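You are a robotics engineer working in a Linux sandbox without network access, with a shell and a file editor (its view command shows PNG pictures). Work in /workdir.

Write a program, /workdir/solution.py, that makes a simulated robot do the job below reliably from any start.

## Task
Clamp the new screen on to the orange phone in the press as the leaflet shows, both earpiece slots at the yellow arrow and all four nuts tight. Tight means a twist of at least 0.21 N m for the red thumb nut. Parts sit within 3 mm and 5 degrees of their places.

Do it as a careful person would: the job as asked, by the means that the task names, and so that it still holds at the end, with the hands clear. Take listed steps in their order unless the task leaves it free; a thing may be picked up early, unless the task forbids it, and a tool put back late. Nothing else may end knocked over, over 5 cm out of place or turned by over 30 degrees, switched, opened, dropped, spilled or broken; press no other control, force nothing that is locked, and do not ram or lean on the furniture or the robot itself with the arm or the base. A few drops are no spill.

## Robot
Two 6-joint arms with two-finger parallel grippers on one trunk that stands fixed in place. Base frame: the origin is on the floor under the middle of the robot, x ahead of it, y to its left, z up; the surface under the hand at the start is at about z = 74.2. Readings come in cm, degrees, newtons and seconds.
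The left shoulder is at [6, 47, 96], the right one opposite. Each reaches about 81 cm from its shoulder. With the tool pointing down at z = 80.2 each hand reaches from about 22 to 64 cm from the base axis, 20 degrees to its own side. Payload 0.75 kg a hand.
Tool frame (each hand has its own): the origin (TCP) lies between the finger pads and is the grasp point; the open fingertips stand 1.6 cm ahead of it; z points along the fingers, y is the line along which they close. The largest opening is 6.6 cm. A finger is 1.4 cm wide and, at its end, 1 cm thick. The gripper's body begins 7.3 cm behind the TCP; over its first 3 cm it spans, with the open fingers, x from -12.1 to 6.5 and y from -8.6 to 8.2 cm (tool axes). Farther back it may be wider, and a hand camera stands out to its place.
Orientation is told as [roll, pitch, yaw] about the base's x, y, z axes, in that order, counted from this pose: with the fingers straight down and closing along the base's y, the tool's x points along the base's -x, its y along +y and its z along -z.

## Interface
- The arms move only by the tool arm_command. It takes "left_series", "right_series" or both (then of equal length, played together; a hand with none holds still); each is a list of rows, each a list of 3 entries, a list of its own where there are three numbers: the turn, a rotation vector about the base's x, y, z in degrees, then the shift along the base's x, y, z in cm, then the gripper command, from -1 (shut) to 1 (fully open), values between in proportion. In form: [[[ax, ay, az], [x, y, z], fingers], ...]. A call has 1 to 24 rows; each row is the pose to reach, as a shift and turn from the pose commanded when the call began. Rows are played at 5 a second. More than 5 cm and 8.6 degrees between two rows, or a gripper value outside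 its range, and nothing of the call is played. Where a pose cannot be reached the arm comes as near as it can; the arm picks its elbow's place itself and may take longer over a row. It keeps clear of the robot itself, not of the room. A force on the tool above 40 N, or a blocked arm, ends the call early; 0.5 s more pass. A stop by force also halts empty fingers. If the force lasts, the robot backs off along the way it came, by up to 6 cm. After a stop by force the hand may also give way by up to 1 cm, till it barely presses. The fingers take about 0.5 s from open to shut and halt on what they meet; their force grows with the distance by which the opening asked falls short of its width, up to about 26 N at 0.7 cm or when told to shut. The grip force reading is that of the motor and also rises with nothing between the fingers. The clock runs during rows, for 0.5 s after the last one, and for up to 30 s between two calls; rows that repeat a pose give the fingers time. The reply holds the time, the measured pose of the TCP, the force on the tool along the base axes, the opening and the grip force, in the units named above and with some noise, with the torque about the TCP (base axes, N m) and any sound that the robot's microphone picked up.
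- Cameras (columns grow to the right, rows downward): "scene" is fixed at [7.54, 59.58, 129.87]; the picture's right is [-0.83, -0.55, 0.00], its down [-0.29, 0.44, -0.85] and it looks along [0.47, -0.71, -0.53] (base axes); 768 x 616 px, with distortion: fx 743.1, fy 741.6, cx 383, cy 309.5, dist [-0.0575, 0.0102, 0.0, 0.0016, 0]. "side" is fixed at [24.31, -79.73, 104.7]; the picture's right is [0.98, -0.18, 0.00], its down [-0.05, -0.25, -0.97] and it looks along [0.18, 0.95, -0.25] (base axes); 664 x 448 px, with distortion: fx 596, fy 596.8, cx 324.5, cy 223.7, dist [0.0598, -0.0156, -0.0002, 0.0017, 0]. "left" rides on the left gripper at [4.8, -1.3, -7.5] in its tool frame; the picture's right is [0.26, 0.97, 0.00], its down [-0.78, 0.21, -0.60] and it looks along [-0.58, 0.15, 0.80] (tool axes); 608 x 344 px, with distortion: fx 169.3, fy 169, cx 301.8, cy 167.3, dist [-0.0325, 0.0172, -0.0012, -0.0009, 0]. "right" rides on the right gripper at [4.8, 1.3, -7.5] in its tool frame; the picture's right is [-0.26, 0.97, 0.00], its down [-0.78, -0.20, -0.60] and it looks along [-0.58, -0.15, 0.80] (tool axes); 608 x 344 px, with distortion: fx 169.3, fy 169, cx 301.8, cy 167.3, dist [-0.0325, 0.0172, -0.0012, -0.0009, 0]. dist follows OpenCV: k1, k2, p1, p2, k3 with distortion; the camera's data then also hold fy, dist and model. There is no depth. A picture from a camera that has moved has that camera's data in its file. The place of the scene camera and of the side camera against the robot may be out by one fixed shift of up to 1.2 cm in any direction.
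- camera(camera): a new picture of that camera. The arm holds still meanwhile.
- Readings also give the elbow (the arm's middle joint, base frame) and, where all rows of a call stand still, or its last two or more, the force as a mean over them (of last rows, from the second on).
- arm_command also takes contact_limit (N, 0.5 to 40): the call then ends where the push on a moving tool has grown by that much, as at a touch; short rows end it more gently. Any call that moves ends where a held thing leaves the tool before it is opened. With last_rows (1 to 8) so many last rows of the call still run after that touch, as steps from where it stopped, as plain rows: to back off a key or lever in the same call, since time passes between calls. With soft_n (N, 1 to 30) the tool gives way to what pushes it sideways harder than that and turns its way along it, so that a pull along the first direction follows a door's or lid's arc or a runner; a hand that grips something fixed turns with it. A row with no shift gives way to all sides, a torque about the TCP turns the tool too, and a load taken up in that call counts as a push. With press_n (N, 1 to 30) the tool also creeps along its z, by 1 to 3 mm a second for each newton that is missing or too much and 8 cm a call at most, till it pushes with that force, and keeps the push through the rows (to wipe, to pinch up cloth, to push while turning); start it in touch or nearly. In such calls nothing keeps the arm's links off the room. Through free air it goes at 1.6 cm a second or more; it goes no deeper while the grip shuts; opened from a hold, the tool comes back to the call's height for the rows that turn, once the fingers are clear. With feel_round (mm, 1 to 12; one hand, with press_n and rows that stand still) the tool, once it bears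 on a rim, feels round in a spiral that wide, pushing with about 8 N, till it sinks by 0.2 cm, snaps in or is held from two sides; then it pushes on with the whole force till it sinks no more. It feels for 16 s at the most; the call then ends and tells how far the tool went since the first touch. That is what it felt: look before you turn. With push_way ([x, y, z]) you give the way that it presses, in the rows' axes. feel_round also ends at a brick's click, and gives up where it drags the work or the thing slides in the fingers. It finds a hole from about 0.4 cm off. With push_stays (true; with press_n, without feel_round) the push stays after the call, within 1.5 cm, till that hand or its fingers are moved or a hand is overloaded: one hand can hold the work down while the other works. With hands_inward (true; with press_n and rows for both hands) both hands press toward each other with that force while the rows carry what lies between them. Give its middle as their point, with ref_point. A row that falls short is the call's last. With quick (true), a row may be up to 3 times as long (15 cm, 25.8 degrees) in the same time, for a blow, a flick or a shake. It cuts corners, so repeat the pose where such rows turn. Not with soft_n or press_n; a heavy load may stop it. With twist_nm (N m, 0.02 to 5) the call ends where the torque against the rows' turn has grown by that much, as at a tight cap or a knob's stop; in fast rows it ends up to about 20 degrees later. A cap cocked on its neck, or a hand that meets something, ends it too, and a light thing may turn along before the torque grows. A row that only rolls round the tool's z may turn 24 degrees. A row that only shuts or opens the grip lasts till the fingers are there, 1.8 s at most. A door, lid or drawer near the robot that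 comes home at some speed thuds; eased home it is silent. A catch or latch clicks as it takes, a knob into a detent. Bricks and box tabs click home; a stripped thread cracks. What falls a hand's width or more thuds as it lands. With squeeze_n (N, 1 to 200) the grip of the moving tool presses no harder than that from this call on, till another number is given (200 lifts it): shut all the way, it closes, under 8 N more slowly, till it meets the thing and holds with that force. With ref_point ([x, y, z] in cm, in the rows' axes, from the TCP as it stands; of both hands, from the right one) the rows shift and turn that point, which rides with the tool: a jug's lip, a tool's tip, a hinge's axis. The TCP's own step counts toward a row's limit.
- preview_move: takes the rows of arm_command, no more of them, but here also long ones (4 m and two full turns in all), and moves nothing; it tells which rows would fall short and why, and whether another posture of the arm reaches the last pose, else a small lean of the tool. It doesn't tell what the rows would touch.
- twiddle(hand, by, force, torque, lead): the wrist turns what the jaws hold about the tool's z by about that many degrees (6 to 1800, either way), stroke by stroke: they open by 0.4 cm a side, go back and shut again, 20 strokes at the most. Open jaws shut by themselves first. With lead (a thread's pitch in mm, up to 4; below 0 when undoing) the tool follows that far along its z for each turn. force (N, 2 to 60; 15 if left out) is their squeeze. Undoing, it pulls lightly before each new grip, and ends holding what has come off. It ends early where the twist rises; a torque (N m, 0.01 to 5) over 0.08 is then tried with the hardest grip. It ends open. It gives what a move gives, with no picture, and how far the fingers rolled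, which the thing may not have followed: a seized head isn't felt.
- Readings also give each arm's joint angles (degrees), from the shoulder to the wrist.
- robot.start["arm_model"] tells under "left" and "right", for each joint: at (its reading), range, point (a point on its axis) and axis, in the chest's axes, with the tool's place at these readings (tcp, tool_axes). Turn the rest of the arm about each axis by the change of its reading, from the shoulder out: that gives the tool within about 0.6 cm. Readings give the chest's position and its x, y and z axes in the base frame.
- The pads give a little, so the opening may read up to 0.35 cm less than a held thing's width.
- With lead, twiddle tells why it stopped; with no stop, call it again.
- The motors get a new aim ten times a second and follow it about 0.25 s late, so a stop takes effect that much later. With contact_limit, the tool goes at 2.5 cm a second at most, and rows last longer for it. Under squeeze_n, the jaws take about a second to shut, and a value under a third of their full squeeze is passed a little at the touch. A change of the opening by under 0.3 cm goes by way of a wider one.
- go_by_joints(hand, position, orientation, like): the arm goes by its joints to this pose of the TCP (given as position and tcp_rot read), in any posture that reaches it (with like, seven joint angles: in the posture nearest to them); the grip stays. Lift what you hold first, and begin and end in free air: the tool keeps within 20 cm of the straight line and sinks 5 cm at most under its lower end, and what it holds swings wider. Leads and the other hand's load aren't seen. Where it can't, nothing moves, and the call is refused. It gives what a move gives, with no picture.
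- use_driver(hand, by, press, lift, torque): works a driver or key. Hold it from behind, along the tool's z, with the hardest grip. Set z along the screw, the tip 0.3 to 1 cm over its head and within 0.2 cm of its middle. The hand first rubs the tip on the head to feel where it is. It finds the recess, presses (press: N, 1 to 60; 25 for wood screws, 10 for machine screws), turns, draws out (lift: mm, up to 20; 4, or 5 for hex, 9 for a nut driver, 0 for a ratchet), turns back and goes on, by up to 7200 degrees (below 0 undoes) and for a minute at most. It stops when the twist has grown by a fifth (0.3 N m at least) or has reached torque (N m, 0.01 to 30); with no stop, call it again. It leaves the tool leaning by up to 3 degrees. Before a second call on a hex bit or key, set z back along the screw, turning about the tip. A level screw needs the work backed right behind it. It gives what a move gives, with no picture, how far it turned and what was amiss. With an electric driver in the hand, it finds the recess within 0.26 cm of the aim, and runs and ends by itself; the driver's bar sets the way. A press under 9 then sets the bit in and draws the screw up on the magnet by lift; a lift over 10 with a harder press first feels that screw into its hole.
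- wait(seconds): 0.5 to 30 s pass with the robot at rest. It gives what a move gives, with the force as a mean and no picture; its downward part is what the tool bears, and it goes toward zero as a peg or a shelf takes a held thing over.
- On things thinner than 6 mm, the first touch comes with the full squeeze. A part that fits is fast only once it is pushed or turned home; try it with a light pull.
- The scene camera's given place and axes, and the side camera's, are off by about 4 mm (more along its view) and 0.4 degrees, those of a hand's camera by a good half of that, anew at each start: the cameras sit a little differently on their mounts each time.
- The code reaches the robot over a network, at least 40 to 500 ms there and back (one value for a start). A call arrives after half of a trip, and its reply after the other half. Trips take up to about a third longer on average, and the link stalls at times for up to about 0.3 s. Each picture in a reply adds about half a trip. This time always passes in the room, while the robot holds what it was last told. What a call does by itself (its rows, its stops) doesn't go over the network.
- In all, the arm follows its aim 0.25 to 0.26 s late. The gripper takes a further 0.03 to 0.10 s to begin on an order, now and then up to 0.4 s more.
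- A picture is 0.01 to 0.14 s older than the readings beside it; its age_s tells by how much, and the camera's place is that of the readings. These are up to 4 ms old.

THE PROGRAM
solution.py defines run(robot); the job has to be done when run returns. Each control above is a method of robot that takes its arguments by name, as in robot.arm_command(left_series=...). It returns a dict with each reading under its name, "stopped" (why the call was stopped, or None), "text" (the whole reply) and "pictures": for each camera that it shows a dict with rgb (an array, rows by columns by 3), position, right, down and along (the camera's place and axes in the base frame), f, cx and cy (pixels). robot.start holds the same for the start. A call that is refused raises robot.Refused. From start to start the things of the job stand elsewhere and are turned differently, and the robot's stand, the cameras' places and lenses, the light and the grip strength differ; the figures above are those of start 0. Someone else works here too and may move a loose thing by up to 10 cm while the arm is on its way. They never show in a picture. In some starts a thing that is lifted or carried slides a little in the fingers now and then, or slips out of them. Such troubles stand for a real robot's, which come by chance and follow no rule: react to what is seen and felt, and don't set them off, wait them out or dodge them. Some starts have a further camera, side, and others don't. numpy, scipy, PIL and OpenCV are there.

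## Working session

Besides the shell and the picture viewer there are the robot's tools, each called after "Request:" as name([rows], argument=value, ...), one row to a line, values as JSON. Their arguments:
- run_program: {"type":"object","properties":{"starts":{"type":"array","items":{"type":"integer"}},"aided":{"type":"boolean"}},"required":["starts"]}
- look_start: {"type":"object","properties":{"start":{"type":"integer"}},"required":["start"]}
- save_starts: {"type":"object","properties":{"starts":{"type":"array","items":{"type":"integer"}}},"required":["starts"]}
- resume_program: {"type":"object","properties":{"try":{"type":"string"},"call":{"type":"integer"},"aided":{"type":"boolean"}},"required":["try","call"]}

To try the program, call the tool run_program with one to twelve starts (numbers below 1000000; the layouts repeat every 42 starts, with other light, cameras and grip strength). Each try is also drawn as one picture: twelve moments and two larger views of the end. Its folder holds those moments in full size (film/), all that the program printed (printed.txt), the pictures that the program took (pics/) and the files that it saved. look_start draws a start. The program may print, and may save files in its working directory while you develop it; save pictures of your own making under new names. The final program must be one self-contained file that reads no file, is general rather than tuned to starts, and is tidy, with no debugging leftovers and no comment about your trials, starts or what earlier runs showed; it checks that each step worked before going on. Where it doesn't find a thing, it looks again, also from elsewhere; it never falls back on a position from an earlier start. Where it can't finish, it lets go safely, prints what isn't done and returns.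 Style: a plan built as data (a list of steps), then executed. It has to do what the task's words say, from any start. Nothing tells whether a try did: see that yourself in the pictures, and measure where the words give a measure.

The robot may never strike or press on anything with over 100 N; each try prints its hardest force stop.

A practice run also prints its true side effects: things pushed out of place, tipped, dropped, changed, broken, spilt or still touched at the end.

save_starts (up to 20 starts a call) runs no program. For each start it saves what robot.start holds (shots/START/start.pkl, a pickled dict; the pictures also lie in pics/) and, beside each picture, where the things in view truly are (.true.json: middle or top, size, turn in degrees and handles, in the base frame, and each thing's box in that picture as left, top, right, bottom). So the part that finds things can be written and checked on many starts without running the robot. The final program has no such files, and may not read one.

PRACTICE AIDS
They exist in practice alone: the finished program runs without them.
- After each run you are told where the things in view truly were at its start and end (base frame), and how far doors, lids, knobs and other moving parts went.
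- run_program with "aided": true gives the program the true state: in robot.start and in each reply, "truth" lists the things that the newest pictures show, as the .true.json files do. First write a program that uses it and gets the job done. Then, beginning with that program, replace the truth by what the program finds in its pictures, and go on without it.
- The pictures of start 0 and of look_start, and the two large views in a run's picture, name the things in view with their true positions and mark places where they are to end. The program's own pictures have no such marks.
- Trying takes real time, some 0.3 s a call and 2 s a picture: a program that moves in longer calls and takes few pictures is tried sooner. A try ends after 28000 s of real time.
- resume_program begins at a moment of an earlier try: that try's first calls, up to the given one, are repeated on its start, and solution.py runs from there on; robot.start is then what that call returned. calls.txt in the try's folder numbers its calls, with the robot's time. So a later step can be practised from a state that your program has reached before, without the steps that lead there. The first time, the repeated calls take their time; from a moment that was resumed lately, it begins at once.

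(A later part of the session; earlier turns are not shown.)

```bash
cd /workdir; cat src/70_plan.py
```

```text
# ---------------------------------------------------------------- planning


@dataclass
class Hold:
    """Where the fingers take a part; heights are above its underside."""
    width: float
    opening: float
    squeeze: float
    floor: float         # the lowest corner of the fingertips
    middle: float        # where the fingers cross the part's middle
    ceiling: float       # with a fingertip higher than this the hold is unsafe
    spins: tuple = (0,)
    shifts: tuple = (0,)
    skews: tuple = (0,)  # turns off square about the upright, which the fingers take back,
    cants: tuple = (0,)  # and about the part's length, which they don't
    cost: float = 0.0
    blind: float = 0.0   # the further cost of a lean that brings the camera down to the table


@dataclass
class Grip:
    """The tool in a part's frame, as it comes down (take) and once the fingers have squared the part (keep)."""
    hold: Hold
    lean: float
    take: np.ndarray
    keep: np.ndarray
    cost: float = 0.0
    cant: float = 0.0


def make_grip(hold, lean, spin=0, shift=0, skew=0, cant=0):
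    """A grip in which the tool leans about its closing line."""
    rot = turn([0, 0, spin]) @ turn([0, lean, 0]) @ DOWN_TOOL
    beyond = (hold.middle - hold.floor - 0.7 * abs(rot[2, 0])) / -rot[2, 2] if abs(lean) < 55 else 0.4
    pivot = pose(turn([cant, 0, 0]), hold.middle * UP)
    keep = pivot @ pose(rot, np.array([shift, 0, 0]) + (beyond - 1.6) * rot[:, 2])
    keep = raised(keep, min(0.0, hold.ceiling - 0.15 - tip_heights(keep, hold.width).max()))
    cost = (hold.cost + (min(abs(lean), 50) / 25) ** 2 + (0.25 + hold.blind * lean ** 2) * (lean < 0)
            + 0.3 * shift ** 2 + abs(cant) / 3.5 + abs(skew) * 0.15 / (hold.opening - hold.width) ** 0.8)
    return Grip(hold, lean, flat(0, 0, 0, skew) @ keep, keep, cost, cant)


def tip_heights(tool, opening):
    """The heights of the two fingertips' lowest corners."""
    across, along, ahead, height = np.moveaxis(tool[..., 2, :, None], -2, 0)
    return height + 1.6 * ahead - 0.7 * np.abs(across) + along * (opening / 2, -opening / 2)


HANDLE_HOLD = Hold(1.75, WIDEST, 26, 1.6, 2.6, 2.6, shifts=(-1, 0, 1), blind=0.001)
HOLDS = {PHONE: [Hold(5.75, WIDEST, 24, -0.05, 0.45, 0.45, (0, 180), (-2.8, -1.4, -0.7, 0, 0.7, 1.4, 2.8), (-10, 0, 10))],
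         SCREEN: [Hold(5.75, WIDEST, 18, -0.15, 0.4, 0.2, (0, 180), (-1.4, 0, 1.4), (-8, 0, 8), (-8, -4, 0, 4, 8)),
                  Hold(5.75, WIDEST, 18, -0.15, 0.4, 0.2, (0, 180), (-3.8, -2.6, 2.6, 3.8))],
         PLATE: [replace(HANDLE_HOLD, opening=4.6, skews=(-10, 0, 10)),
                 replace(HANDLE_HOLD, skews=(-40, -30, -20, 20, 30, 40), cost=0.6),
                 replace(HANDLE_HOLD, width=5.05, spins=(90,), shifts=(0,), cost=1.5)],
         NUT: [Hold(2.65, 4.4, 16, 0.4, 1.25, 1.1)]}
GRIPS = {part: [make_grip(hold, *way) for hold in holds
                for way in product(range(-50, 41, 5), hold.spins, hold.shifts, hold.skews, hold.cants)]
         for part, holds in HOLDS.items()}
TURNING = Hold(2.65, 4.2, 12, 0.65, 1.25, 1.2)
TIPPING = Hold(2.65, 4.4, 16, 0.0, 1.1, np.inf)  # a tumbled nut, from beside or below its top
TIPPING_GRIPS = [make_grip(TIPPING, sign * lean) for sign in (1, -1) for lean in range(60, 145, 10)]
DRAGS = {part: [make_grip(Hold(4.0, 4.6, 0, top, top, np.inf), lean, spin)  # the fingertips on a flat part's top
                for lean, spin in product(range(-30, 41, 10), (90, 270))] for part, top in ((PHONE, 0.55), (SCREEN, 0.5))}
# The turns of a part that make no difference.
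TWINS = {PHONE: (0,), SCREEN: (0,), PLATE: (0, 180), NUT: range(0, 360, 15), NUT_ON_SIDE: (0,)}
RELAY_COST = 1.7
HARD_TAKE = 6.0   # a flat thing that costs more to take is first slid to a better place
MOST_DROP = 0.75  # how far above its seat a thing may be let go


class Room:
    """The things around, that the hand must keep clear of."""

    def __init__(self, world, names):
        self.bodies = [(solid, world.place(name)) for name in names for solid in PARTS[name].solids]
        self.points = np.vstack([carry(world.place(name), PARTS[name].cloud) for name in names]
                                + [np.array([[0, 0, TABLE]])])
        self.back = max(65.0, self.points[:, 0].max())  # the leaflet leans back from about here

    def clearance(self, tool, opening, load=(), graze=False):
        """The least gap round the hand and its load (solid, pose in the tool's frame).

        With graze, the fingertips may be as low as they like."""
        near = self.points[np.linalg.norm(self.points - tool[:3, 3], axis=1) < 24]
        near = np.vstack([near, [tool[0, 3], tool[1, 3], TABLE - 5]])
        local = carry(inv(tool), near)
        corners = carry(tool, HAND_CORNERS)
        gaps = [min(solid.clearance(local).min() for solid in HAND_BODY) - 0.5, corners[:, 2].min() - TABLE - 0.5,
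                (self.back + 0.7 * (corners[:, 2] - TABLE) - corners[:, 0]).min()]
        tips = tip_heights(tool, opening)
        lowest = tips.min()
        beside = local[(near[:, 2] > np.where(local[:, 1] > 0, *tips) + 0.6) | (near[:, 2] < TABLE - 1)] if graze else local
        beside = np.c_[beside[:, 0], np.abs(beside[:, 1]) - opening / 2, beside[:, 2]]
        gaps += [solid.clearance(beside).min() for solid in (FINGER_BODY, FINGER_ROOT)]
        for solid, place in load:
            gaps.append(solid.clearance(carry(inv(place), local)).min())
            lowest = min(lowest, carry(tool @ place, solid.corners)[:, 2].min())
        return min(gaps) if graze else min(gaps + [lowest - TABLE - 1.0])

    def floor(self, points):
        """The height of the highest thing over or under each point."""
        return np.max([np.full(points.shape[:-1], TABLE)] + [solid.top(place, points) for solid, place in self.bodies], 0)

    def resting(self, tools, hold):
        """Tool poses raised as far as it takes for the fingers' ends to close over what is under them."""
        soles = [(x, side * y, 1.6) for x in (-0.7, 0, 0.7) for side in (1, -1)
                 for y in (hold.width / 2 - 0.2, hold.opening / 2, hold.opening / 2 + 1)]
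        points = soles @ np.swapaxes(tools[..., :3, :3], -1, -2) + tools[..., None, :3, 3]
        tools = tools.copy()
        tools[..., 2, 3] += np.maximum((self.floor(points) - points[..., 2]).max(-1), 0)
        return tools

    def is_free(self, part, spot, mat):
        """Whether a part at a level pose lies on the mat, with room for the fingers all round."""
        if mat.clearance(carry(spot, part.solids[0].corners)).max() > 0:
            return False
        near = self.points[np.linalg.norm(self.points[:, :2] - spot[:2, 3], axis=1) < part.radius + 3]
        return (part.solids[0].clearance(carry(inv(spot), near) * (1, 1, 0) + 0.2 * UP) > 1.8).all()

    def free_spots(self, part, mat):
        places = product(np.arange(30, 66, 2.0), np.arange(-34, 35, 2.0), range(0, int(part.period) or 1, 20))
        spots = (flat(x, y, TABLE, yaw) for x, y, yaw in places)
        return [spot for spot in spots if self.is_free(part, spot, mat)]

    def bars(self, part, place):
        """Whether anything stands up through a flat part at a place."""
        local = carry(inv(place), self.points)
        return (part.solids[0].clearance(local[local[:, 2] > 0.3] * (1, 1, 0) + 0.2 * UP) < 0).any()


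def easiest(tools, strain, room, opening):
    """The cost and the index of the easiest of some tool poses that has room."""
    for k in np.argsort(strain):
        if np.isinf(strain[k]):
            break
        gap_left = room.clearance(tools[k], opening, graze=True)
        if gap_left > 0.25:
            return strain[k] + 2 * max(0, 0.8 - gap_left), k
    return np.inf, 0


@dataclass
class Leg:
    """One arm's use of one grip on a part at one place, the part counted as turned by twin."""
    cost: float
    arm: Arm
    grip: Grip
    twin: float


def over_ledge(tool, opening, ledge):
    """The pose raised as far as it takes to keep the fingertips from going below a ledge."""
    return raised(tool, max(0.0, ledge - tip_heights(tool, opening).min()))


def ways_to_take(arms, part, place, room, grips):
    twins = np.array([flat(0, 0, 0, angle) for angle in TWINS[part]])
    found = []
    for hold, alike in groupby(grips, lambda grip: grip.hold):
        alike = list(alike)
        poses = room.resting(place @ twins @ np.array([grip.take for grip in alike])[:, None], hold)
        fits = tip_heights(inv(place) @ poses, hold.width).max(-1) < hold.ceiling
        unlevel = 8 * (part is NUT) * np.abs(poses[..., 2, 1])
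        for arm in arms:
            strain = np.where(fits, arm.strain(poses) + unlevel, np.inf)
            for grip, tools, each in zip(alike, poses, strain):
                cost, k = easiest(tools, each, room, hold.opening)
                found.append(Leg(cost + grip.cost, arm, grip, TWINS[part][k]))
    return found


def seating(arm, part, seat, press, keep, width, room):
    """The cost of bringing a part to its seat with the tool at keep in its frame, and the twin to use."""
    place = press @ seat.place
    drop = TABLE + seat.ledge - tip_heights(place @ keep, width).min()
    if drop > MOST_DROP:
        return np.inf, 0
    tools = np.array([raised(spun(place, angle) @ keep, max(drop, 0.0)) for angle in TWINS[part]])
    across, down, ahead = (np.linalg.inv(tools @ MOUNT[arm.hand]) @ raised(press, DECK)[:, 3])[:, :3].T
    looking_away = (np.abs(across) > 1.7 * ahead) | (np.abs(down) > 1.3 * ahead)
    cost, k = easiest(tools, arm.strain(tools) + 2.5 * looking_away, room, width + 0.8)
    return cost, TWINS[part][k]


def ways_to_put(arms, part, seat, press, room):
    found, known = [], {}
    for arm, grip in product(arms, GRIPS[part]):
        key = arm, grip.keep.tobytes()
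        if key not in known:
            known[key] = seating(arm, part, seat, press, grip.keep, grip.hold.width, room)
        found.append(Leg(known[key][0] + grip.cost, arm, grip, known[key][1]))
    return found


def direct_carry(takes, puts):
    """The easiest way to take a part and hold it at its goal with the same grip: (cost, the taking leg)."""
    further = {(put.arm, id(put.grip)): put.cost - put.grip.cost for put in puts}
    return min(((take.cost + further[take.arm, id(take.grip)], take) for take in takes), key=lambda way: way[0])


def shortlist(legs, count=20):
    """For each arm, the easiest legs that differ in how they keep the part."""
    kept = {}
    for leg in sorted((leg for leg in legs if leg.cost < np.inf), key=lambda leg: leg.cost):
        kept.setdefault(leg.arm, {}).setdefault(leg.grip.keep.tobytes(), leg)
    return [leg for each in kept.values() for leg in list(each.values())[:count]]


def relayed_carry(part, start, takes, puts, spots, room):
    """The easiest way by a spot where the part is set down and taken anew: (cost, the taking leg, the spot)."""
    twins = np.array([flat(0, 0, 0, angle) for angle in TWINS[part]])
    sides = []
    for legs in (shortlist(takes), shortlist(put for put in puts if not put.grip.cant)):
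        if not legs or not spots:
            return np.inf, None, None
        poses = [np.array(spots)[:, None] @ twins @ leg.grip.keep for leg in legs]
        sides.append((legs, poses, np.array([leg.cost + leg.arm.strain(tools) for leg, tools in zip(legs, poses)])))

    def easiest_at(k, legs, poses, costs):
        ways = [(*easiest(poses[j][k], costs[j, k], room, legs[j].grip.hold.opening), legs[j])
                for j in np.argsort(costs[:, k].min(1))[:4]]
        return min(ways, key=lambda way: way[0])

    detours = RELAY_COST + 0.02 * np.linalg.norm(np.array(spots)[:, :2, 3] - start[:2, 3], axis=1)
    bounds = detours + sides[0][2].min((0, 2)) + sides[1][2].min((0, 2))
    best = np.inf, None, None
    for k in np.argsort(bounds)[:80]:
        if bounds[k] >= best[0]:
            break
        (first, twin, leg), (second, _, _) = (easiest_at(k, *side) for side in sides)
        if detours[k] + first + second < best[0]:
            best = detours[k] + first + second, leg, spun(spots[k], TWINS[part][twin])
    return best


def plan_drag(arms, part, place, room, mat, perched, limit):
    """How to slide a flat part to where taking it costs less than a limit: (arm, grip, its motions), or None.

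    One that is perched on its rest stays on it."""
    grips = [grip for grip in GRIPS[part] if not grip.cant]
    takes, costs = np.array([grip.take for grip in grips]), [grip.cost for grip in grips]
    centre, slides = place[:3, 3], []
    for length, heading, angle in product([0.5] if perched else [2, 4, 6, 9], range(0, 360, 30), range(-40, 41, 20)):
        shift = length * turn([0, 0, heading])[:, 0]
        motions = np.array([flat(*centre + share * shift, share * angle) @ pose(at=-centre)
                            for share in np.linspace(0, 1, 13)])
        end = motions[-1] @ place
        end = end if perched else flat(*end[:2, 3], TABLE, yaw_of(end))
        if (perched or room.is_free(part, end, mat)) and not any(room.bars(part, m @ place) for m in motions[2:]):
            ease = min((arm.strain(end @ takes) + costs).min() for arm in arms)
            slides.append((ease + 0.3 * length + abs(angle) / 30, motions))
    for _, motions in sorted((slide for slide in slides if slide[0] < limit), key=lambda slide: slide[0]):
        ways = [(arm.strain(motions @ place @ grip.take).max() + grip.cost, arm, grip)
                for arm, grip in product(arms, DRAGS[part])]
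        for _, arm, grip in sorted((way for way in ways if way[0] < np.inf), key=lambda way: way[0]):
            if all(room.clearance(tool, grip.hold.opening, graze=True) > 0.3 for tool in motions @ place @ grip.take):
                return arm, grip, motions
    return None


@dataclass
class Stroke:
    """How an arm turns a nut: its grip, the tool's heading at the start, and how far it can go clockwise."""
    arm: Arm
    grip: Grip
    start: float
    sweep: float
    at: float = 0.0     # how far it has gone,
    taken: float = 0.0  # and where it took the nut


def plan_stroke(arms, stud, room):
    """The longest and most upright clockwise stroke about a stud."""
    step = 5.0
    angles = np.arange(180, -180, -step)
    strokes = []
    for arm, lean in product(arms, range(-35, 36, 5)):
        grip = make_grip(TURNING, lean)
        tools = np.array([spun(stud, angle) @ grip.keep for angle in angles])
        _, _, elbow, _, _, roll = (arm.link.inverse(tools)[0] - arm.world.values[arm.joints]).T
        fine = (arm.strain(tools) < 2.0) & (elbow > STRAIGHTEST + 12)
        fine[fine] = [room.clearance(tool, TURNING.opening, graze=True) > 0.3 for tool in tools[fine]]
        length = 0
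        for k in range(2 * len(angles)):
            j = k % len(angles)
            length = length + 1 if fine[j] and fine[j - 1] and abs(roll[j] - roll[j - 1]) < 30 else 0
            strokes.append(Stroke(arm, grip, angles[j] + step * length, step * length))
    return max(strokes, key=lambda stroke: stroke.sweep / (1 + stroke.grip.cost))
```

```bash
cd /workdir; cat src/80_hands.py
```

```text
# ------------------------------------------------------------------ skills

NUDGED = np.array([0.25, 0.25, 0.02, 0.1, 0.1, 1.5])    # how far a loose thing may shift unnoticed,
SLID = np.array([0.15, 0.03, 0.15, 0.6, 2.0, 0.6])      # a held one (in the tool's axes),
JOSTLED = np.array([0.04, 0.04, 0.0, 0.0, 0.0, 0.2])    # the press,
SHOVED = np.array([1.0, 1.0, 0.0, 0.0, 0.0, 4.0])       # the press after a slip of the fingers,
SETTLED = np.array([0.02, 0.02, 0.02, 0.1, 0.1, 0.1])   # and a thing in the press
OUTPOSTS = ((36, 16, 93, -25, 0), (44, 14, 90, -75, 12), (38, 4, 89, 10, 0))
FAR_OUTPOSTS = ((50, 24, 90, -40, 15), (40, 30, 90, 60, 0), (52, 8, 91, -40, 30), (34, 10, 91, 150, 0))


class Trouble(Exception):
    """A step didn't work out."""


@dataclass
class Seat:
    """A place in the press, the height of the ledge beside it, where to hover over it, and its play."""
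    place: np.ndarray
    ledge: float
    hover: float
    play: float


SEATS = {'phone': Seat(flat(0, 0, 1.85, 0), DECK, 0.8, 0.18), 'screen': Seat(flat(0, 0, 2.4, 0), 2.68, 0.55, 0.2),
         'plate': Seat(flat(0, 0, 2.9, 0), DECK, 2.1, 0.25)}
STUD_SEATS = [Seat(flat(x, y, 4.58, 0), 4.0, 0.5, 0.16) for x, y in STUDS]


def outpost(hand, x, y, z, yaw, lean=0):
    """A tool pose given for the left hand, or its mirror image for the right one."""
    side = 1 if hand == 'left' else -1
    return pose(turn([0, 0, side * yaw]) @ turn([0, -lean, 0]) @ DOWN_TOOL, (x, side * y, z))


def corners_of(part):
    """Points of a part that tell whether it is in its place."""
    return np.c_[box(-5.5, 5.5, -3, 3), np.zeros(4)] if part.period else np.array([(0, 0, 0), (0, 0, 1.0)])


class Hands:
    """Moving about, finding things, picking them up and setting them down."""

    def __init__(self, robot):
        self.world = World()
        self.arms = {hand: Arm(robot, hand, self.world) for hand in ('left', 'right')}
        self.eyes = Eyes(robot, self.world, self.arms)
        self.parked = set()
        self.seated = {}  # the things in the press, with their seats
        self.handled = {}  # the things that have been taken up, with the seats they are meant for
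        self.mat = None   # the part of the table that is known to be level and clear of other work
        self.view, self.press_seen = None, False  # the last look of a hand's camera

    # ---- moving about

    def room(self, *without):
        return Room(self.world, self.eyes.known - set(without))

    def active(self):
        return [arm for arm in self.arms.values() if arm not in self.parked]

    def park(self, arm):
        if arm not in self.parked:
            self.travel(arm, outpost(arm.hand, 30, 40, 97, -35), alone=False)
            self.parked.add(arm)

    def rise(self, arm, height):
        arm.line(raised(arm.place(), height), pace=0.8)

    def travel(self, arm, goal, alone=True):
        """Go to a pose by the joints, rising over what is in the way, and come down on it from above."""
        if alone:
            for other in self.active():
                if other is not arm:
                    self.park(other)
        self.parked.discard(arm)
        room, opening = self.room(arm.holds), max(arm.width, arm.opening)
        load = [(solid, self.world.place(arm.holds, arm.tool)) for solid in PARTS[arm.holds].solids] if arm.holds else []
        end, pace = arm.solve(goal), 2.0 if arm.holds else 3.5
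        count = int(max(np.abs(end - arm.q).max() / 2.2, np.linalg.norm(gap(arm.place(), goal)[:3])) / pace) + 3
        shares = np.linspace(0, 1, count + 1)
        shares = 0.5 * shares + 0.25 * (1 - np.cos(np.pi * shares))
        tools = [arm.place(arm.q + share * (end - arm.q)) for share in shares]
        lifts = np.array([next((lift for lift in np.arange(0, 16, 0.7)
                                if room.clearance(raised(tool, lift), opening, load) > 1.4), 16) for tool in tools])
        spots = np.array([tool[:3, 3] for tool in tools])
        apart = np.linalg.norm(spots[:, None] - spots, axis=2)
        lifts = np.maximum((lifts - 0.7 * np.maximum(apart - 2.5, 0)).max(1), 0)
        if lifts[0] > 0.3:
            arm.line(raised(tools[0], lifts[0]), pace=1.5, hold=0)
            self.check(arm)
        arm.follow([arm.solve(raised(tool, lift)) for tool, lift in zip(tools[1:], lifts[1:])])
        self.check(arm)
        if lifts[-1] > 0.3:
            arm.line(goal)
            self.check(arm)

    @staticmethod
    def check(arm):
        if arm.stopped:
            raise Trouble(f'the {arm.hand} arm was stopped: {arm.stopped}')

    # ---- looking

    def watch(self, arm, name):
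        """Look with a hand's camera at the press, and at the thing in hand or ahead; that must be where believed."""
        view = self.view = self.eyes.look(arm.camera)
        self.world.loosen('press', JOSTLED)
        self.press_seen = 'press' in self.eyes.known and self.watch_press(view, name)
        spread = SLID if name == arm.holds else SETTLED if name in self.seated else NUDGED
        for scale in (1, 3):
            self.world.loosen(name, scale * spread)
            if self.eyes.track(view, name):
                return
        if name in self.seated and self.eyes.shows(view, name) < 0.4:
            raise Trouble(f'the {name} is out of sight')
        if name in self.seated and not self.press_seen:
            name = 'press'
        if name != arm.holds:
            self.eyes.disproved.append(self.eyes.finds[name])
            self.forget(name)
        raise Trouble(f'the {name} is not where it was')

    def watch_press(self, view, but):
        """Follow the press and the things in it but one; tells whether any of them was seen."""
        seen = False
        for name in self.seated:
            if name != but and PARTS[name] in (PLATE, NUT) and self.eyes.shows(view, name) > 0.5:
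                self.world.loosen(name, SETTLED)
                seen = self.eyes.track(view, name) or seen
        if self.eyes.shows(view, 'press') > 0.12:
            seen = self.eyes.track(view, 'press') or self.eyes.regain_press(view, SHOVED) or seen
        return seen

    def review(self, view, but):
        """Bring the other loose things in plain view up to date."""
        for name in sorted(self.eyes.known - set(self.seated) - {but, 'press', 'rest'}):
            if self.eyes.shows(view, name) > 0.7:
                self.world.loosen(name, NUDGED)
                if not self.eyes.track(view, name):
                    self.eyes.search(view, name, [(self.world.place(name)[:3, 3], 12, LYING)])

    def align(self, arm, name, goal, points, tolerance, move):
        """Move till some points of the tool meet a goal that is worked out anew after each look."""
        def miss():
            misses = carry(goal(), points) - carry(arm.place(), points)
            return max(np.linalg.norm(misses[:, :2], axis=1).max(), np.abs(misses[:, 2]).max() / 3.5)

        for _ in range(3):
            self.watch(arm, name)
            first = miss()
            for attempt in range(6):
                if miss() < tolerance * (1 + 0.15 * attempt):
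                    break
                move(goal())
                self.check(arm)
            if first < 0.8:
                break
        if miss() > 0.5:
            raise Trouble(f'the {arm.hand} hand does not come to its place by the {name}')

    def forget(self, name):
        self.eyes.known.discard(name)
        self.seated.pop(name, None)
        self.world.rehang(name, None)

    def areas(self, name):
        """Where a thing that isn't known may be."""
        areas = [((50, 0, TABLE), 45, LYING)]
        if name == 'screen':
            areas = [((50, 0, TABLE + level), 45, PERCHED) for level in (REST_HEIGHT, 0)]
        if name in self.world.values and name != 'press':
            x, y, z = self.world.place(name)[:3, 3]
            areas += [((x, y, level), 8, ASKEW) for level in np.arange(TABLE + 0.6, min(z + 0.6, TABLE + 5.5), 1.1)]
        if name in self.handled:
            areas.append(((self.world.place('press') @ self.handled[name].place)[:3, 3], 2, ASKEW))
        return areas

    def vantages(self, outposts):
        """Views from the fixed cameras, with the arms out of the way, and then from both hands."""
        for arm in self.active():
            self.park(arm)
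        for camera in self.eyes.fixed:
            yield self.eyes.look(camera)
        for arm, post in product(self.arms.values(), outposts):
            self.travel(arm, outpost(arm.hand, *post))
            view = self.eyes.look(arm.camera)
            self.eyes.sight_fingers(view)
            yield view

    def views_nearby(self):
        for arm in self.active():
            for _ in range(2):
                self.rise(arm, 4)
                yield self.eyes.look(arm.camera)

    def find(self, name):
        """Look for a thing from one place after another, unless it is known."""
        if name in self.eyes.known:
            return
        for view in chain(self.views_nearby(), self.vantages(OUTPOSTS + FAR_OUTPOSTS)):
            if 'press' in self.eyes.known:
                self.watch_press(view, name)
            if name == 'press' and self.handled:
                self.eyes.regain_press(view, 4 * SHOVED)
            else:
                self.eyes.search(view, name, self.areas(name))
            if name in self.eyes.known:
                return
        raise Trouble(f'the {name} is nowhere to be seen')

    # ---- picking up and setting down

    def note_rest(self):
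        """The screen's rest can't be seen under it, but shows in how high it lies."""
        screen = self.world.place('screen')
        if 'screen' not in self.handled and screen[2, 3] > TABLE + REST_HEIGHT / 2:
            self.world.put('rest', None, flat(*screen[:2, 3], TABLE, yaw_of(screen)), LYING)
            self.eyes.known.add('rest')

    def pick(self, leg, name, seat):
        """Take a thing up, unless a close look shows that it lies in its seat already."""
        arm, grip, hold = leg.arm, leg.grip, leg.grip.hold
        self.seated.pop(name, None)
        self.world.rehang(name, None)
        self.eyes.turn_round(name, leg.twin)

        def goal(lift=0.0):
            return raised(self.room(name).resting(self.world.place(name) @ grip.take, hold), lift)

        top = carry(self.world.place(name), PARTS[name].cloud)[:, 2].max()
        hover = top + 0.5 - tip_heights(goal(), hold.opening).min()
        arm.opening = hold.opening
        self.travel(arm, goal(hover + 3))
        self.watch(arm, name)
        self.review(self.view, name)
        if self.eyes.lead.get(name, 0) < 0:
            raise Trouble(f'the {name} lies the other way round')
        arm.line(goal(hover))
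        self.check(arm)
        tips = [(0, side * hold.width / 2 * bool(PARTS[name].period), 1.6) for side in (1, -1)]
        self.align(arm, name, lambda: goal(hover), tips, 0.15, arm.settle)
        if self.sits(name, seat):
            return
        arm.line(goal(0.3), pace=0.5)
        for _ in range(3):
            arm.line(goal(), pace=0.5, free=False)
            arm.square(arm.push < 6)
            self.watch(arm, name)
            if gap(goal(), arm.place())[2] < 0.12:
                break
        self.mark('down', arm, name, goal())
        too_high = tip_heights(self.world.place(arm.tool, name), hold.width).max() > hold.ceiling + 0.1
        if too_high or np.linalg.norm(gap(goal(), arm.place())[:3]) > 0.6:
            raise Trouble(f'the fingers did not get round the {name}')
        arm.grip(SHUT, hold.squeeze)
        if name == 'screen':
            self.note_rest()
        self.handled[name] = seat
        self.world.rehang(name, arm.tool)
        squaring = gap(inv(grip.take), inv(grip.keep))
        self.world.loosen(name, (0.1, 0.2, 0.1, 1.5, 1.5, 2.0) + 0.3 * np.abs(squaring))
        self.world.values[name] = self.world.values[name] @ grip.take @ inv(grip.keep)
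        arm.holds, arm.hold = name, hold
        self.rise(arm, 2.0)
        self.check_hold(arm)
        self.mark('lifted', arm, name, goal())

    def drag(self, name, seat, limit):
        """Slide a flat thing by its top to where it is easier to take; tells whether there was such a place."""
        self.note_rest()
        part, place = PARTS[name], self.world.place(name)
        perched = 'rest' in self.eyes.known and np.linalg.norm(self.world.place(name, 'rest')[:3, 3] - REST_HEIGHT * UP) < 1
        plan = part in DRAGS and plan_drag(self.arms.values(), part, place, self.room(name), self.mat, perched, limit)
        if not plan:
            return False
        arm, grip, motions = plan

        def goal(lift=1.5):
            return raised(self.world.place(name) @ grip.take, lift)

        arm.opening = grip.hold.opening
        self.travel(arm, goal(4))
        self.watch(arm, name)
        self.align(arm, name, goal, [(0, 0, 1.6)], 0.3, arm.line)
        arm.line(goal(-0.8), pace=0.4, free=False)
        self.check(arm)
        self.mark('touch', arm, name, goal(0))
        self.handled[name] = seat
        offset = pose(at=self.world.place(name)[:3, 3] - place[:3, 3])
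        arm.follow([arm.solve(offset @ motion @ inv(offset) @ goal(-0.8)) for motion in motions[1:]], free=False)
        self.mark('dragged', arm, name, motions[-1] @ goal(0))
        self.world.values[name] = offset @ motions[-1] @ inv(offset) @ self.world.place(name)
        self.forget(name)
        self.check(arm)
        self.rise(arm, 2)
        self.find(name)
        return True

    def check_hold(self, arm):
        name = arm.holds
        self.check(arm)
        if abs(arm.width - arm.hold.width) > 0.5:
            raise Trouble(f'the {name} is not in the hand')
        self.watch(arm, name)
        if tip_heights(self.world.place(arm.tool, name), arm.width).max() > arm.hold.ceiling + 0.1:
            raise Trouble(f'the {name} hangs too low in the fingers')

    def misfit(self, name, seat):
        """How far a thing is from a seat in the press: sideways, and upward."""
        place, part = self.world.place(name, 'press'), PARTS[name]
        if part.period:
            place = spun(place, wrap(yaw_of(place), 360 / len(TWINS[part])) - yaw_of(place))
        misses = carry(place, corners_of(part)) - carry(seat.place, corners_of(part))
        return np.linalg.norm(misses[:, :2], axis=1).max(), misses[:, 2].max()

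    def sits(self, name, seat):
        """Whether a thing lies in a seat; if so, it counts as a part of the press from now on."""
        aside, above = self.misfit(name, seat)
        screwed_on = PARTS[name] is NUT and aside < 0.6 and above < -0.3
        if (aside < seat.play + 0.05 or screwed_on) and -1.3 < above < 0.2:
            self.world.rehang(name, 'press')
            self.seated[name] = seat
        return name in self.seated

    def lower(self, arm, seat):
        """Bring the held thing down on its seat in the press."""
        name = arm.holds
        part, keep = PARTS[name], self.world.place(arm.tool, name)
        cost, twin = seating(arm, part, seat, self.world.place('press'), keep, arm.width, self.room(name))
        if cost == np.inf:
            raise Trouble(f'the {name} cannot be seated as it is held')

        def goal(lift=0.0):
            tool = self.world.place('press') @ spun(seat.place, twin) @ self.world.place(arm.tool, name)
            return over_ledge(raised(tool, lift), arm.width, TABLE + seat.ledge + 0.3 * (lift > 0))

        self.travel(arm, goal(seat.hover + 2.0))
        self.check_hold(arm)
        if arm.strain(goal()) == np.inf:
            raise Trouble(f'the {name} cannot be seated as it is held')
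        if not self.press_seen:
            if self.eyes.shows(self.view, 'press') > 0.12:
                self.forget('press')
            raise Trouble('the press is not to be seen in its place')
        for _ in range(7):
            arm.line(goal(seat.hover))
            self.check(arm)
            points = carry(self.world.place(name, arm.tool), corners_of(part))
            self.align(arm, name, lambda: goal(seat.hover), points, 0.08, arm.settle)
            self.mark('hover', arm, name, goal())
            arm.line(raised(goal(), -0.25), pace=0.4, free=False)
            self.check(arm)
            if gap(goal(), arm.place())[2] > 0.15:
                self.mark('jiggle', arm, name, goal())
                arm.jiggle()
                self.check(arm)
            self.watch(arm, name)
            self.mark('seated', arm, name, goal())
            if self.misfit(name, seat)[0] < seat.play and gap(goal(), arm.place())[2] < 0.25:
                return
        raise Trouble(f'the {name} does not go into its place')

    def let_go(self, arm):
        name, arm.holds = arm.holds, None
        self.world.rehang(name, None)
        arm.grip(min(WIDEST, arm.width + 1.0))
        self.rise(arm, 3.5)
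        return name

    def set_aside(self, arm):
        """Lay the held thing down on the mat, where it can be taken up well for its seat."""
        name, seat, arms = arm.holds, self.handled[arm.holds], self.arms.values()
        part, room, keep, lie = PARTS[name], self.room(name), self.world.place(arm.tool, name), np.eye(4)
        if arm.hold is TIPPING:  # on its side, from where another quarter turn stands it up
            part, lie = NUT_ON_SIDE, min((spun(ON_SIDE, a) for a in range(0, 360, 5)), key=lambda m: (m @ keep)[2, 2])
            nexts = [Leg(0.0, other, replace(grip, keep=spun(ON_SIDE, twin) @ grip.keep), 0)
                     for other, grip, twin in product(arms, GRIPS[NUT], (90, 270)) if grip.lean in (-50, -45, 40)]
        else:
            nexts = ways_to_put(arms, part, seat, self.world.place('press'), room)
        held = [Leg(0.0, arm, Grip(arm.hold, 0, lie @ keep, lie @ keep), 0)]
        spots, start = room.free_spots(part, self.mat), self.world.place(name)
        spot = relayed_carry(part, start, held, nexts, spots, room)[2]
        spot = relayed_carry(part, start, held, held, spots, room)[2] if spot is None else spot
        if spot is None:
            raise Trouble(f'there is no room to set the {name} down')
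        tool = over_ledge(spot @ lie @ keep, arm.width + 2, TABLE)
        self.travel(arm, raised(tool, 2.5))
        self.check_hold(arm)
        tool = over_ledge(spot @ lie @ self.world.place(arm.tool, name), arm.width + 2, TABLE)
        arm.line(raised(tool, -0.25), pace=0.5, free=False)
        place = self.world.place(name) @ inv(lie)
        self.let_go(arm)
        self.world.put(name, None, flat(*place[:2, 3], TABLE, yaw_of(place)) @ lie, (0.5, 0.5, *LYING[2:5], 3))
        self.watch(arm, name)
        self.mark('aside', arm, name, arm.place())

    def mark(self, *details):
        pass
```

```bash
cd /workdir; cat src/90_job.py; cat hooks.py x_check.py; cat sm lg
```

```text
# --------------------------------------------------------------------- job

PITCH = 0.125
NUT_DOWN = 3.92    # a nut this high is just short of the plate
HARD_GRIP = 40
LOOSE = 0.24       # N m as read: the wrist's friction alone may show as much
TIGHT = 0.45       # the 0.21 asked for, that friction and a margin
FIRM = 0.34        # enough too, where a weak grip slips at it
STIFFNESS = 0.012  # N m for each degree, once a nut bears on the plate
GIVE = 40          # how far the hand turns on a nut that doesn't move
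TIPPED = 0.2       # the share of a lone nut's way down that only tips the plate over the screen's edge


class Job(Hands):
    """The steps of the job."""

    def survey(self):
        """Find everything, and learn how the arms and the cameras truly stand."""
        names = [name for name in PARTS if name != 'rest']
        for view in self.vantages(OUTPOSTS):
            for name in names:
                if name not in self.eyes.known:
                    self.eyes.search(view, name, self.areas(name))
                elif self.eyes.shows(view, name) > 0.5:
                    self.eyes.track(view, name)
        for name in names:
            self.find(name)
        if abs(self.eyes.lead['press']) < 0.5:
            raise Trouble('the arrow on the press was not seen')
        self.eyes.turn_round('press', 180 * (self.eyes.lead['press'] < 0))
        self.note_rest()
        x, y, _ = self.room().points[:-1].T
        self.mat = Solid(prism(box(x.min(), x.max(), y.min(), y.max()), TABLE - 1, TABLE + 9))

    def route(self, name, seat):
        """The easiest way to a seat: (cost, the leg that takes the thing, whether it is set down on the way, name)."""
        if name in MARKS:
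            self.eyes.turn_round(name, 180 * (self.eyes.lead[name] < 0))
        part, room, start = PARTS[name], self.room(name), self.world.place(name)
        arms = self.arms.values()
        takes = ways_to_take(arms, part, start, room, GRIPS[part])
        puts = ways_to_put(arms, part, seat, self.world.place('press'), room)
        routes = [(*direct_carry(takes, puts), False, name)]
        if routes[0][0] > RELAY_COST + 1:
            spots = room.free_spots(part, self.mat)
            routes.append((*relayed_carry(part, start, takes, puts, spots, room)[:2], True, name))
        if part is NUT and start[2, 2] < 0.7:
            leg = min(ways_to_take(arms, part, start, room, TIPPING_GRIPS), key=lambda leg: leg.cost)
            routes.append((leg.cost + 4 * RELAY_COST, leg, True, name))
        return min(routes, key=lambda route: route[0])

    def bring(self, names, seat):
        """See that one of some like things lies in a seat, and give its name."""
        self.find('press')
        for name in names:
            self.find(name)
            if self.sits(name, seat):
                return name
        for _ in range(5):
            cost, leg, relayed, name = min((self.route(name, seat) for name in names), key=lambda route: route[0])
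            self.mark('route', cost, leg, relayed, name)
            hardness = leg.cost if cost < np.inf else np.inf
            if hardness > HARD_TAKE and self.drag(name, seat, hardness - 1):
                continue
            if cost == np.inf:
                raise Trouble(f'the {name} is out of reach')
            self.pick(leg, name, seat)
            if name in self.seated:
                return name
            if not relayed:
                break
            self.set_aside(leg.arm)
            names = [name]
        else:
            raise Trouble(f'no grip takes the {name} to its place')
        self.lower(leg.arm, seat)
        self.let_go(leg.arm)
        self.world.rehang(name, 'press')
        self.world.values[name][2, 3] = min(self.world.values[name][2, 3], seat.place[2, 3] + 0.1)
        self.world.loosen(name, (0.1, 0.1, 0.2, 1.5, 1.5, 1))
        self.watch(leg.arm, name)
        self.mark('left', leg.arm, name, leg.arm.place())
        if not self.sits(name, seat):
            raise Trouble(f'the {name} does not lie in its place')
        return name

    def lay(self, name):
        self.bring([name], SEATS[name])

    # ---- the nuts

    def nut_on(self, stud):
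        return next((name for name, seat in self.seated.items() if seat is STUD_SEATS[stud]), None)

    def nut_height(self, name):
        return self.world.place(name, 'press')[2, 3]

    def stroke_pose(self, name, stroke, angle):
        """The tool round a nut on its stud, so many degrees into a stroke."""
        nut = flat(*self.world.place(name, 'press')[:3, 3], stroke.start - angle)
        return self.world.place('press') @ nut @ stroke.grip.keep

    def reach_round(self, name):
        """Bring open fingers round a nut on its stud, ready for a stroke."""
        stud = self.world.place('press') @ flat(*self.seated[name].place[:2, 3], NUT_DOWN, 0)
        stroke = plan_stroke(self.arms.values(), stud, self.room(name))
        self.mark('plan', stroke)
        if not stroke.sweep:
            raise Trouble(f'there is no room to turn the {name}')

        def above():
            return raised(self.stroke_pose(name, stroke, 0), 2.2)

        arm = stroke.arm
        arm.opening = TURNING.opening
        self.travel(arm, above())
        self.align(arm, name, above, [(0, 0, 1.6)], 0.2, arm.line)
        arm.line(self.stroke_pose(name, stroke, 0), pace=0.6)
        self.check(arm)
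        return stroke

    def swing(self, name, stroke, end, pace):
        """Turn the hand about a stud to an angle of its stroke, by so many degrees a row."""
        arm = stroke.arm
        if stroke.grip.lean:
            angles = np.linspace(stroke.at, end, int(abs(end - stroke.at) / min(pace, 7)) + 2)
            path = np.array([arm.solve(self.stroke_pose(name, stroke, angle)) for angle in angles])
            offset = (arm.q - path[0]) * (arm.opening == SHUT)
            arm.follow(path[1:] + offset, free=arm.opening != SHUT)
        else:
            arm.roll(end - stroke.at, pace)
        stroke.at = end
        self.check_fingers(name, stroke)

    def stray(self, name, stroke):
        """How far the hand is to the side of where its stroke should have it."""
        return gap(self.stroke_pose(name, stroke, stroke.at), stroke.arm.place())[:2]

    def check_fingers(self, name, stroke):
        arm = stroke.arm
        self.check(arm)
        pinching = arm.opening == SHUT and abs(arm.width - TURNING.width) > 0.4
        if pinching or np.linalg.norm(self.stray(name, stroke)) > 1.4:
            raise Trouble(f'the fingers are not on the {name}')

    def take_nut(self, name, stroke, angle, squeeze):
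        """Swing the open fingers to an angle of the stroke and shut them on the nut."""
        arm = stroke.arm
        if angle != stroke.at:
            self.swing(name, stroke, angle, 21)
        self.align(arm, name, lambda: self.stroke_pose(name, stroke, angle), [(0, 0, 1.6)], 0.16, arm.line)
        arm.grip(SHUT, squeeze)
        self.check_fingers(name, stroke)
        stroke.taken = angle

    def leave_nut(self, name, stroke):
        """Open the fingers, and give the turn made since they shut."""
        stroke.arm.grip(TURNING.opening)
        angle = stroke.at - stroke.taken
        self.world.values[name][2, 3] -= PITCH * angle / 360
        self.world.loosen(name, (0, 0, 0.01 + 0.2 * PITCH * abs(angle) / 360, 0, 0, 0))
        self.world.loosen('press', 3 * JOSTLED)
        return angle

    def fit_nut(self, stud):
        """See that a nut is on a stud and run down to just short of the plate, and give its name."""
        name = self.nut_on(stud) or self.bring([name for name in NUTS if name not in self.seated], STUD_SEATS[stud])
        if self.nut_height(name) < NUT_DOWN + 0.15:
            return name
        stroke, turned = self.reach_round(name), 0.0
        while turned < 3600:
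            self.take_nut(name, stroke, 0, TURNING.squeeze)
            left = (self.nut_height(name) - NUT_DOWN) * 360 / PITCH
            self.swing(name, stroke, np.clip(left, 0, stroke.sweep), 16)
            self.mark('twist', stroke.arm, name, stroke.at, stroke.arm.stopped)
            firm = stroke.arm.twist > TIGHT
            turned += self.leave_nut(name, stroke)
            if left - stroke.at < 60 or firm:
                self.rise(stroke.arm, 3)
                return name
        raise Trouble(f'the {name} does not go down its stud')

    def drive(self, name, stroke):
        """Turn a nut in steps, short ones as its twist grows, till it is tight; gives the turn and the twists."""
        arm, turned, twists = stroke.arm, 0.0, []
        while turned < 2000:
            self.take_nut(name, stroke, 0, HARD_GRIP)
            start, tight, slipping = self.stray(name, stroke), False, False
            while stroke.at < stroke.sweep and not (tight or slipping):
                step = (TIGHT - max(twists[-2:])) / STIFFNESS if turned + stroke.at >= GIVE else 0
                self.swing(name, stroke, min(stroke.at + np.clip(step, 5, 28), stroke.sweep), 10)
                twists.append(arm.twist)
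                slipping = np.linalg.norm(self.stray(name, stroke) - start) > 0.6
                tight = twists[-1] > TIGHT or np.count_nonzero(np.array(twists[-5:]) > FIRM) > 2
            self.mark('tight', arm, name, stroke.at, twists, self.stray(name, stroke) - start)
            turned += self.leave_nut(name, stroke)
            if tight:
                return turned, np.array(twists)
        raise Trouble(f'the {name} does not get tight')

    def level(self, stud):
        """Bring a nut to where it bears on the plate while that lies flat: down till it is tight, then back."""
        name = self.fit_nut(stud)
        stroke = self.reach_round(name)
        back = TIPPED * self.drive(name, stroke)[0] + 2 * GIVE
        while back > 1:
            self.take_nut(name, stroke, min(back, stroke.sweep), HARD_GRIP)
            self.swing(name, stroke, 0, 10)
            back += self.leave_nut(name, stroke)
        self.rise(stroke.arm, 3)

    def tighten_nut(self, stud):
        """Tighten a nut, and tell whether it was tight already: then its twist leaps up at once."""
        name = self.fit_nut(stud)
        stroke = self.reach_round(name)
        twists = self.drive(name, stroke)[1]
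        self.rise(stroke.arm, 3)
        rising = twists[:np.argmax(twists > 0.8 * min(twists.max(), TIGHT))]
        return len(rising) < GIVE / 5 and np.count_nonzero(rising > LOOSE) < 2

    def tighten(self, order):
        """Go round the nuts till the last one that moved has left the others tight."""
        settled = 0
        for stud in order * 6:
            settled = settled + 1 if self.tighten_nut(stud) else 1
            if settled == len(order):
                return
        raise Trouble('the nuts keep giving')

    # ---- setbacks

    def recover(self):
        """Get back to empty hands, clear of the work."""
        for arm in self.active():
            name = arm.holds
            if name and abs(arm.width - arm.hold.width) > 0.5:
                arm.holds = None
                self.forget(name)
            if arm.holds:
                self.rise(arm, 1.5)
                self.set_aside(arm)
            else:
                arm.grip(arm.opening or min(WIDEST, arm.width + 1.2))
                self.rise(arm, 2.5)

    def withdraw(self):
        for arm in self.active():
            self.park(arm)


@dataclass
class Step:
    what: str
    act: Callable
    args: tuple = ()


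PLAN = [Step('find the parts', Job.survey),
        Step('lay the phone in the press', Job.lay, ('phone',)),
        Step('lay the screen on the phone', Job.lay, ('screen',)),
        Step('lay the plate on the screen', Job.lay, ('plate',)),
        *(Step(f'screw a nut on to stud {stud + 1}', Job.fit_nut, (stud,)) for stud in range(4)),
        Step('level the plate', Job.level, (3,)),
        Step('tighten the nuts crosswise', Job.tighten, ((2, 1, 0, 3),)),
        Step('take the hands away', Job.withdraw)]
TRIES = 8


def attempt(robot, what, act, *args):
    try:
        act(*args)
    except (Trouble, robot.Refused) as trouble:
        print(f'{what}: {trouble}')
        return False
    return True


def carry_out(robot, job, plan):
    for done, step in enumerate(plan):
        job.mark('step', step.what)
        for _ in range(TRIES):
            if attempt(robot, step.what, step.act, job, *step.args):
                break
            attempt(robot, 'recover', job.recover)
        else:
            attempt(robot, 'withdraw', job.withdraw)
            print('Not done: ' + '; '.join(step.what for step in plan[done:]))
            return
    print('Done.')


def run(robot):
    carry_out(robot, Job(robot), PLAN)
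"""Development only: logging and overlays wrapped round the program's classes."""
import pickle,time,traceback,sys
from dev import Rec
LOG=[];KEEP=[];PICS={}
def P(*a):
    LOG.append(' '.join(f'{x:.2f}' if isinstance(x,float) else str(np.round(x,2)).replace('  ',' ') if isinstance(x,np.ndarray) else str(x) for x in a))
def overlay_(view,items,scale=2):
    a=cv2.resize(view.rgb[...,::-1].astype(np.uint8),None,fx=scale,fy=scale,interpolation=cv2.INTER_CUBIC)
    for part,M,also in items:
        if not part.outlines: continue
        Q=carry(M,part.edges(carry(inv(M),view.pose[:3,3]))[0]); u=view.pixels(Q)
        for x,s in zip(u,view.sees(Q,also)):
            if s: cv2.circle(a,tuple(((x+.5)*scale*16-8).astype(int)),12,(0,255,0),-1,shift=4)
    return a
np.set_printoptions(suppress=True,linewidth=200)
STATE={'n':0,'fit':None}
_fit=fit_edges
def fit_edges(*a,**k):
    f=_fit(*a,**k)
    if STATE['fit'] is None or f.worth()>STATE['fit'].worth(): STATE['fit']=f
    return f
_look=Eyes.look
def look(s,camera):
    v=_look(s,camera); STATE['n']+=1; PICS[STATE['n']]=STATE['rec'].log[-1][2]['pictures'][camera]; STATE['view']=v; v.n=STATE['n']; return v
Eyes.look=look
_track=Eyes.track
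def track(s,view,name,*a,**k):
    STATE['fit']=None; before=s.world.place(name,view.camera); ok=_track(s,view,name,*a,**k); f=STATE['fit']
    P(f'   v{view.n}',view.camera,name,'ok' if ok else 'FAIL',f'{f.match:.2f} {f.count}/{f.total}',f'{np.linalg.norm(gap(before,s.world.place(name,view.camera))[:3]):.2f}')
    if ok and name in MARKS: LOG[-1]+=f' lead {s.lead[name]:.2f}'
    if ok: KEEP.append((view.n,view.camera,name,s.world.place(name,view.camera),getattr(s.arms.get(view.camera),'width',0),s.world.parents[name]))
    if not ok: cv2.imwrite(f'fail_{view.n:03d}_{name.replace(" ","")}.jpg',overlay_(view,[(PARTS[name],f.place,s.in_the_way(name))]))
    return ok
Eyes.track=track
_regain=Eyes.regain_press
def regain(s,view,spread):
    STATE['fit']=None; before=s.world.place('press'); ok=_regain(s,view,spread); f=STATE['fit']; P(f'   v{view.n} REGAIN',ok,f'{f.match:.2f} {f.count}/{f.total}',gap(before,s.world.place('press'))[[0,1,5]]); return ok
Eyes.regain_press=regain
def shot(job,tag):
    v=STATE['view']; v.pose=job.world.place(v.camera)
    cv2.imwrite(f'm_{v.n:03d}_{tag}.jpg',overlay_(v,[(PARTS[n],job.world.place(n),job.eyes.in_the_way(n)) for n in job.eyes.known]))
def NOW(): return f'#{len(STATE["rec"].log)-1} t={STATE["rec"].last["time_s"]:.0f}'
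def mark(s,tag,*a):
    w=s.world; o=STATE['rec'].last
    if tag=='step': checkpoint(s,str(STATE.setdefault('step',0))); STATE['step']+=1; LOG[-1]+=' STEP '+a[0]+f' t={o["time_s"]:.0f}'; return
    if tag=='route':
        c,leg,rel,name=a; g=leg and leg.grip
        P(NOW(),'route',name,w.place(name)[:3,3],f'yaw {yaw_of(w.place(name)):.0f} cost',float(c),'relay' if rel else '',*([leg.arm.hand,'lean',g.lean,'skew',turn_vector((g.take@inv(g.keep))[:3,:3]).round(0),'w',g.hold.width] if leg else [])); return
    if tag=='plan': P(NOW(),'stroke',a[0].arm.hand,'lean',a[0].grip.lean,'sweep',a[0].sweep); return
    if tag=='twist':
        arm,name,made,st=a; P(NOW(),'  twist',name,f'{made:.0f}','z',s.nut_height(name),'Mz',arm.twist,'w',arm.width,'F',np.array(o[arm.hand+'_contact_force']).round(0),'P',w.place('press')[:2,3],f'{yaw_of(w.place("press")):.1f}',(st or '')[:60]); return
    if tag=='tight':
        arm,name,angle,tw,st=a; P(NOW(),'  tight',name,f'{angle:.0f} z',s.nut_height(name),f's{np.linalg.norm(st):.1f}','w',arm.width,'G',o[arm.hand+'_grasp_force'],'P',w.place('press')[:2,3],f'{yaw_of(w.place("press")):.1f}',' '.join(f'{100*t:.0f}' for t in tw[-14:])); return
    arm,name,goal=a
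    P(NOW(),tag,name,'miss',gap(goal,arm.place()).round(2),'w',arm.width,'Fz',o[arm.hand+'_contact_force'][2],'tips',tip_heights(w.place(arm.tool,name),arm.width),*(['in press',gap(np.eye(4),w.place(name,'press'))] if tag in('hover','seated','left') else [f'z {w.place(name)[2,3]-TABLE:.2f} tilt {tilt_of(w.place(name)):.1f}'])); shot(s,tag)
Hands.mark=mark
_align=Hands.align
def align(s,arm,name,goal,*a,**k):
    n=STATE['n']; c=len(STATE['rec'].log); _align(s,arm,name,goal,*a,**k); n=STATE['n']-n; c=len(STATE['rec'].log)-c-n
    if n>1 or c>2: P('  align',gap(goal(),arm.place())[:3],'looks',n,'moves',c)
Hands.align=align
_settle=Arm.settle
SETTLES=[]
def settle(s,goal,*a,**k):
    q0=s.q.copy(); aim0=s.aim.copy(); q=s.solve(goal); r=_settle(s,goal,*a,**k); SETTLES.append((s.hand,q0,aim0,q,s.q.copy(),s.aim.copy(),gap(goal,s.place()),s.holds)); return r
Arm.settle=settle
_attempt=attempt
def attempt(robot,what,act,*args):
    try: act(*args)
    except (Trouble,robot.Refused) as t: P(NOW(),'TROUBLE',what,':',str(t)[:200]); print(str(t)[:60]); return False
    return True
def checkpoint(job,tag):
    rec=STATE['rec']
    d={'values':job.world.values,'parents':job.world.parents,'slots':job.world.slots,'cov':job.world.cov,'parked':[a.hand for a in job.parked],
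       'arms':{h:{k:v for k,v in a.__dict__.items() if k not in('robot','world','link','hold')} for h,a in job.arms.items()},'start':STATE['start0'],
       'handled':{n:s.place for n,s in job.handled.items()},'seated':{n:s.place for n,s in job.seated.items()},'mat':job.mat and job.mat.corners,'finds':job.eyes.finds,'known':job.eyes.known,'lead':job.eyes.lead}
    pickle.dump(d,open(f'ck_{tag}.pkl','wb'))
    P('CHECKPOINT',tag,'call',len(rec.log)-1+STATE.get('base',0))
def restore(rec,path):
    d=pickle.load(open(path,'rb')); rec.start=STATE['start0']=d['start']; job=Job(rec); w=job.world
    w.values,w.parents,w.slots,w.cov=d['values'],d['parents'],d['slots'],d['cov']; job.eyes.known,job.eyes.lead=d['known'],d['lead']; job.eyes.finds=d.get('finds',{n:('',np.zeros(3)) for n in PARTS}); job.parked={job.arms[h] for h in d['parked']}
    job.seated={n:min(list(SEATS.values())+STUD_SEATS,key=lambda s:np.abs(s.place-p).sum()) for n,p in d['seated'].items()}; job.handled={n:min(list(SEATS.values())+STUD_SEATS,key=lambda s:np.abs(s.place-p).sum()) for n,p in d.get('handled',d['seated']).items()}; job.mat=None if d['mat'] is None else Solid(d['mat'])
    for h,a in job.arms.items():
        a.__dict__.update(d['arms'][h]); q=a.q.copy(); a.read(rec.r.start); a.aim=a.aim+(a.q-q)*(np.abs(a.q-q).max()>1.5); a.stopped=None
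    if 'press' in w.slots: w.loosen('press',(.3,.3,0,0,0,2))
    return job
def devrun(robot,main):
    rec=STATE['rec']=Rec(robot); STATE['start0']=robot.start
    try: main(rec)
    except Exception: LOG.append(traceback.format_exc()); print(LOG[-1][-300:])
    finally:
        if STATE.get('keep'): pickle.dump((KEEP,PICS),open('keep.pkl','wb'))
        pickle.dump(SETTLES,open('settles.pkl','wb'))
        open('log.txt','w').write('\n'.join(LOG)+'\n')
        pickle.dump([(n,k,{a:b for a,b in o.items() if a!='pictures'}) for n,k,o in rec.log],open('log.pkl','wb'))
def main(r):
    if RESUME:
        job=restore(r,f'/workdir/runs/{RESUME[0]}/ck_{RESUME[1]}.pkl'); STATE['step']=RESUME[1]; STATE['base']=RESUME[2]
    else: job=Job(r)
    carry_out(r,job,PLAN[RESUME[1] if RESUME else 0:STOP])
    checkpoint(job,'end')
import glob
def run(robot): devrun(robot,main)
def nut_truth(r,arm):
    T=r.camera(camera=arm.hand).get('truth',[]); p=arm.place()[:2,3]
    n=min((t for t in T if t['name']=='red thumb nut'),key=lambda t:np.linalg.norm(np.array(t['centre'][:2])-p),default=None)
    pr=[t['yaw'] for t in T if t['name'] in('screen press','clear press plate')]
    return n and n['yaw']-(pr[0] if pr else 0)
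def main(r):
    job=Job(r); carry_out(r,job,PLAN[:-1]); checkpoint(job,'end')
    if len(job.seated)==7:
      for stud in (3,2,1,0):
        name=job.nut_on(stud); stroke=job.reach_round(name); arm=stroke.arm; y0=nut_truth(r,arm); job.take_nut(name,stroke,0,HARD_GRIP); line=[]; y1=nut_truth(r,arm)
        for j in range(12):
            job.swing(name,stroke,min(stroke.sweep,4*j+4),5); y=nut_truth(r,arm); line.append(f'{arm.twist:.2f}:{wrap(y0-y,180):.0f}' if y is not None and y0 is not None else f'{arm.twist:.2f}')
            if arm.twist>0.55 or (y is not None and y0 is not None and wrap(y0-y,180)>4): break
        P('CHECK',stud,'lean',stroke.grip.lean,' '.join(line)); job.leave_nut(name,stroke); job.rise(arm,3)
    job.withdraw()
#!/bin/bash
# sm RUN_START : troubles, steps, tightening
d=$(ls -d /workdir/runs/$1*|head -1); grep 'STEP' $d/log.txt | sed 's/.*call \([0-9]*\) .* t=\(.*\)/#\1 \2s/' | tr '\n' ' '; echo " fails $(grep -c FAIL $d/log.txt)"
grep 'TROUBLE\|CHECK \|Traceback\|Error\|'"${2:-  tight}" $d/log.txt | sed 's/  */ /g; s/ G [0-9.]* P [^]]*]//; s/ w [0-9.]*//' | cut -c1-${W:-150}
#!/bin/bash
# lg RUN_START [pattern to drop]
grep -v '^  File\|^    [a-z~^]\|^ *[~^]' /workdir/runs/$1*/log.txt | grep -v "${2:-  v.* ok }" | uniq -f2 | cut -c1-${W:-170}
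```

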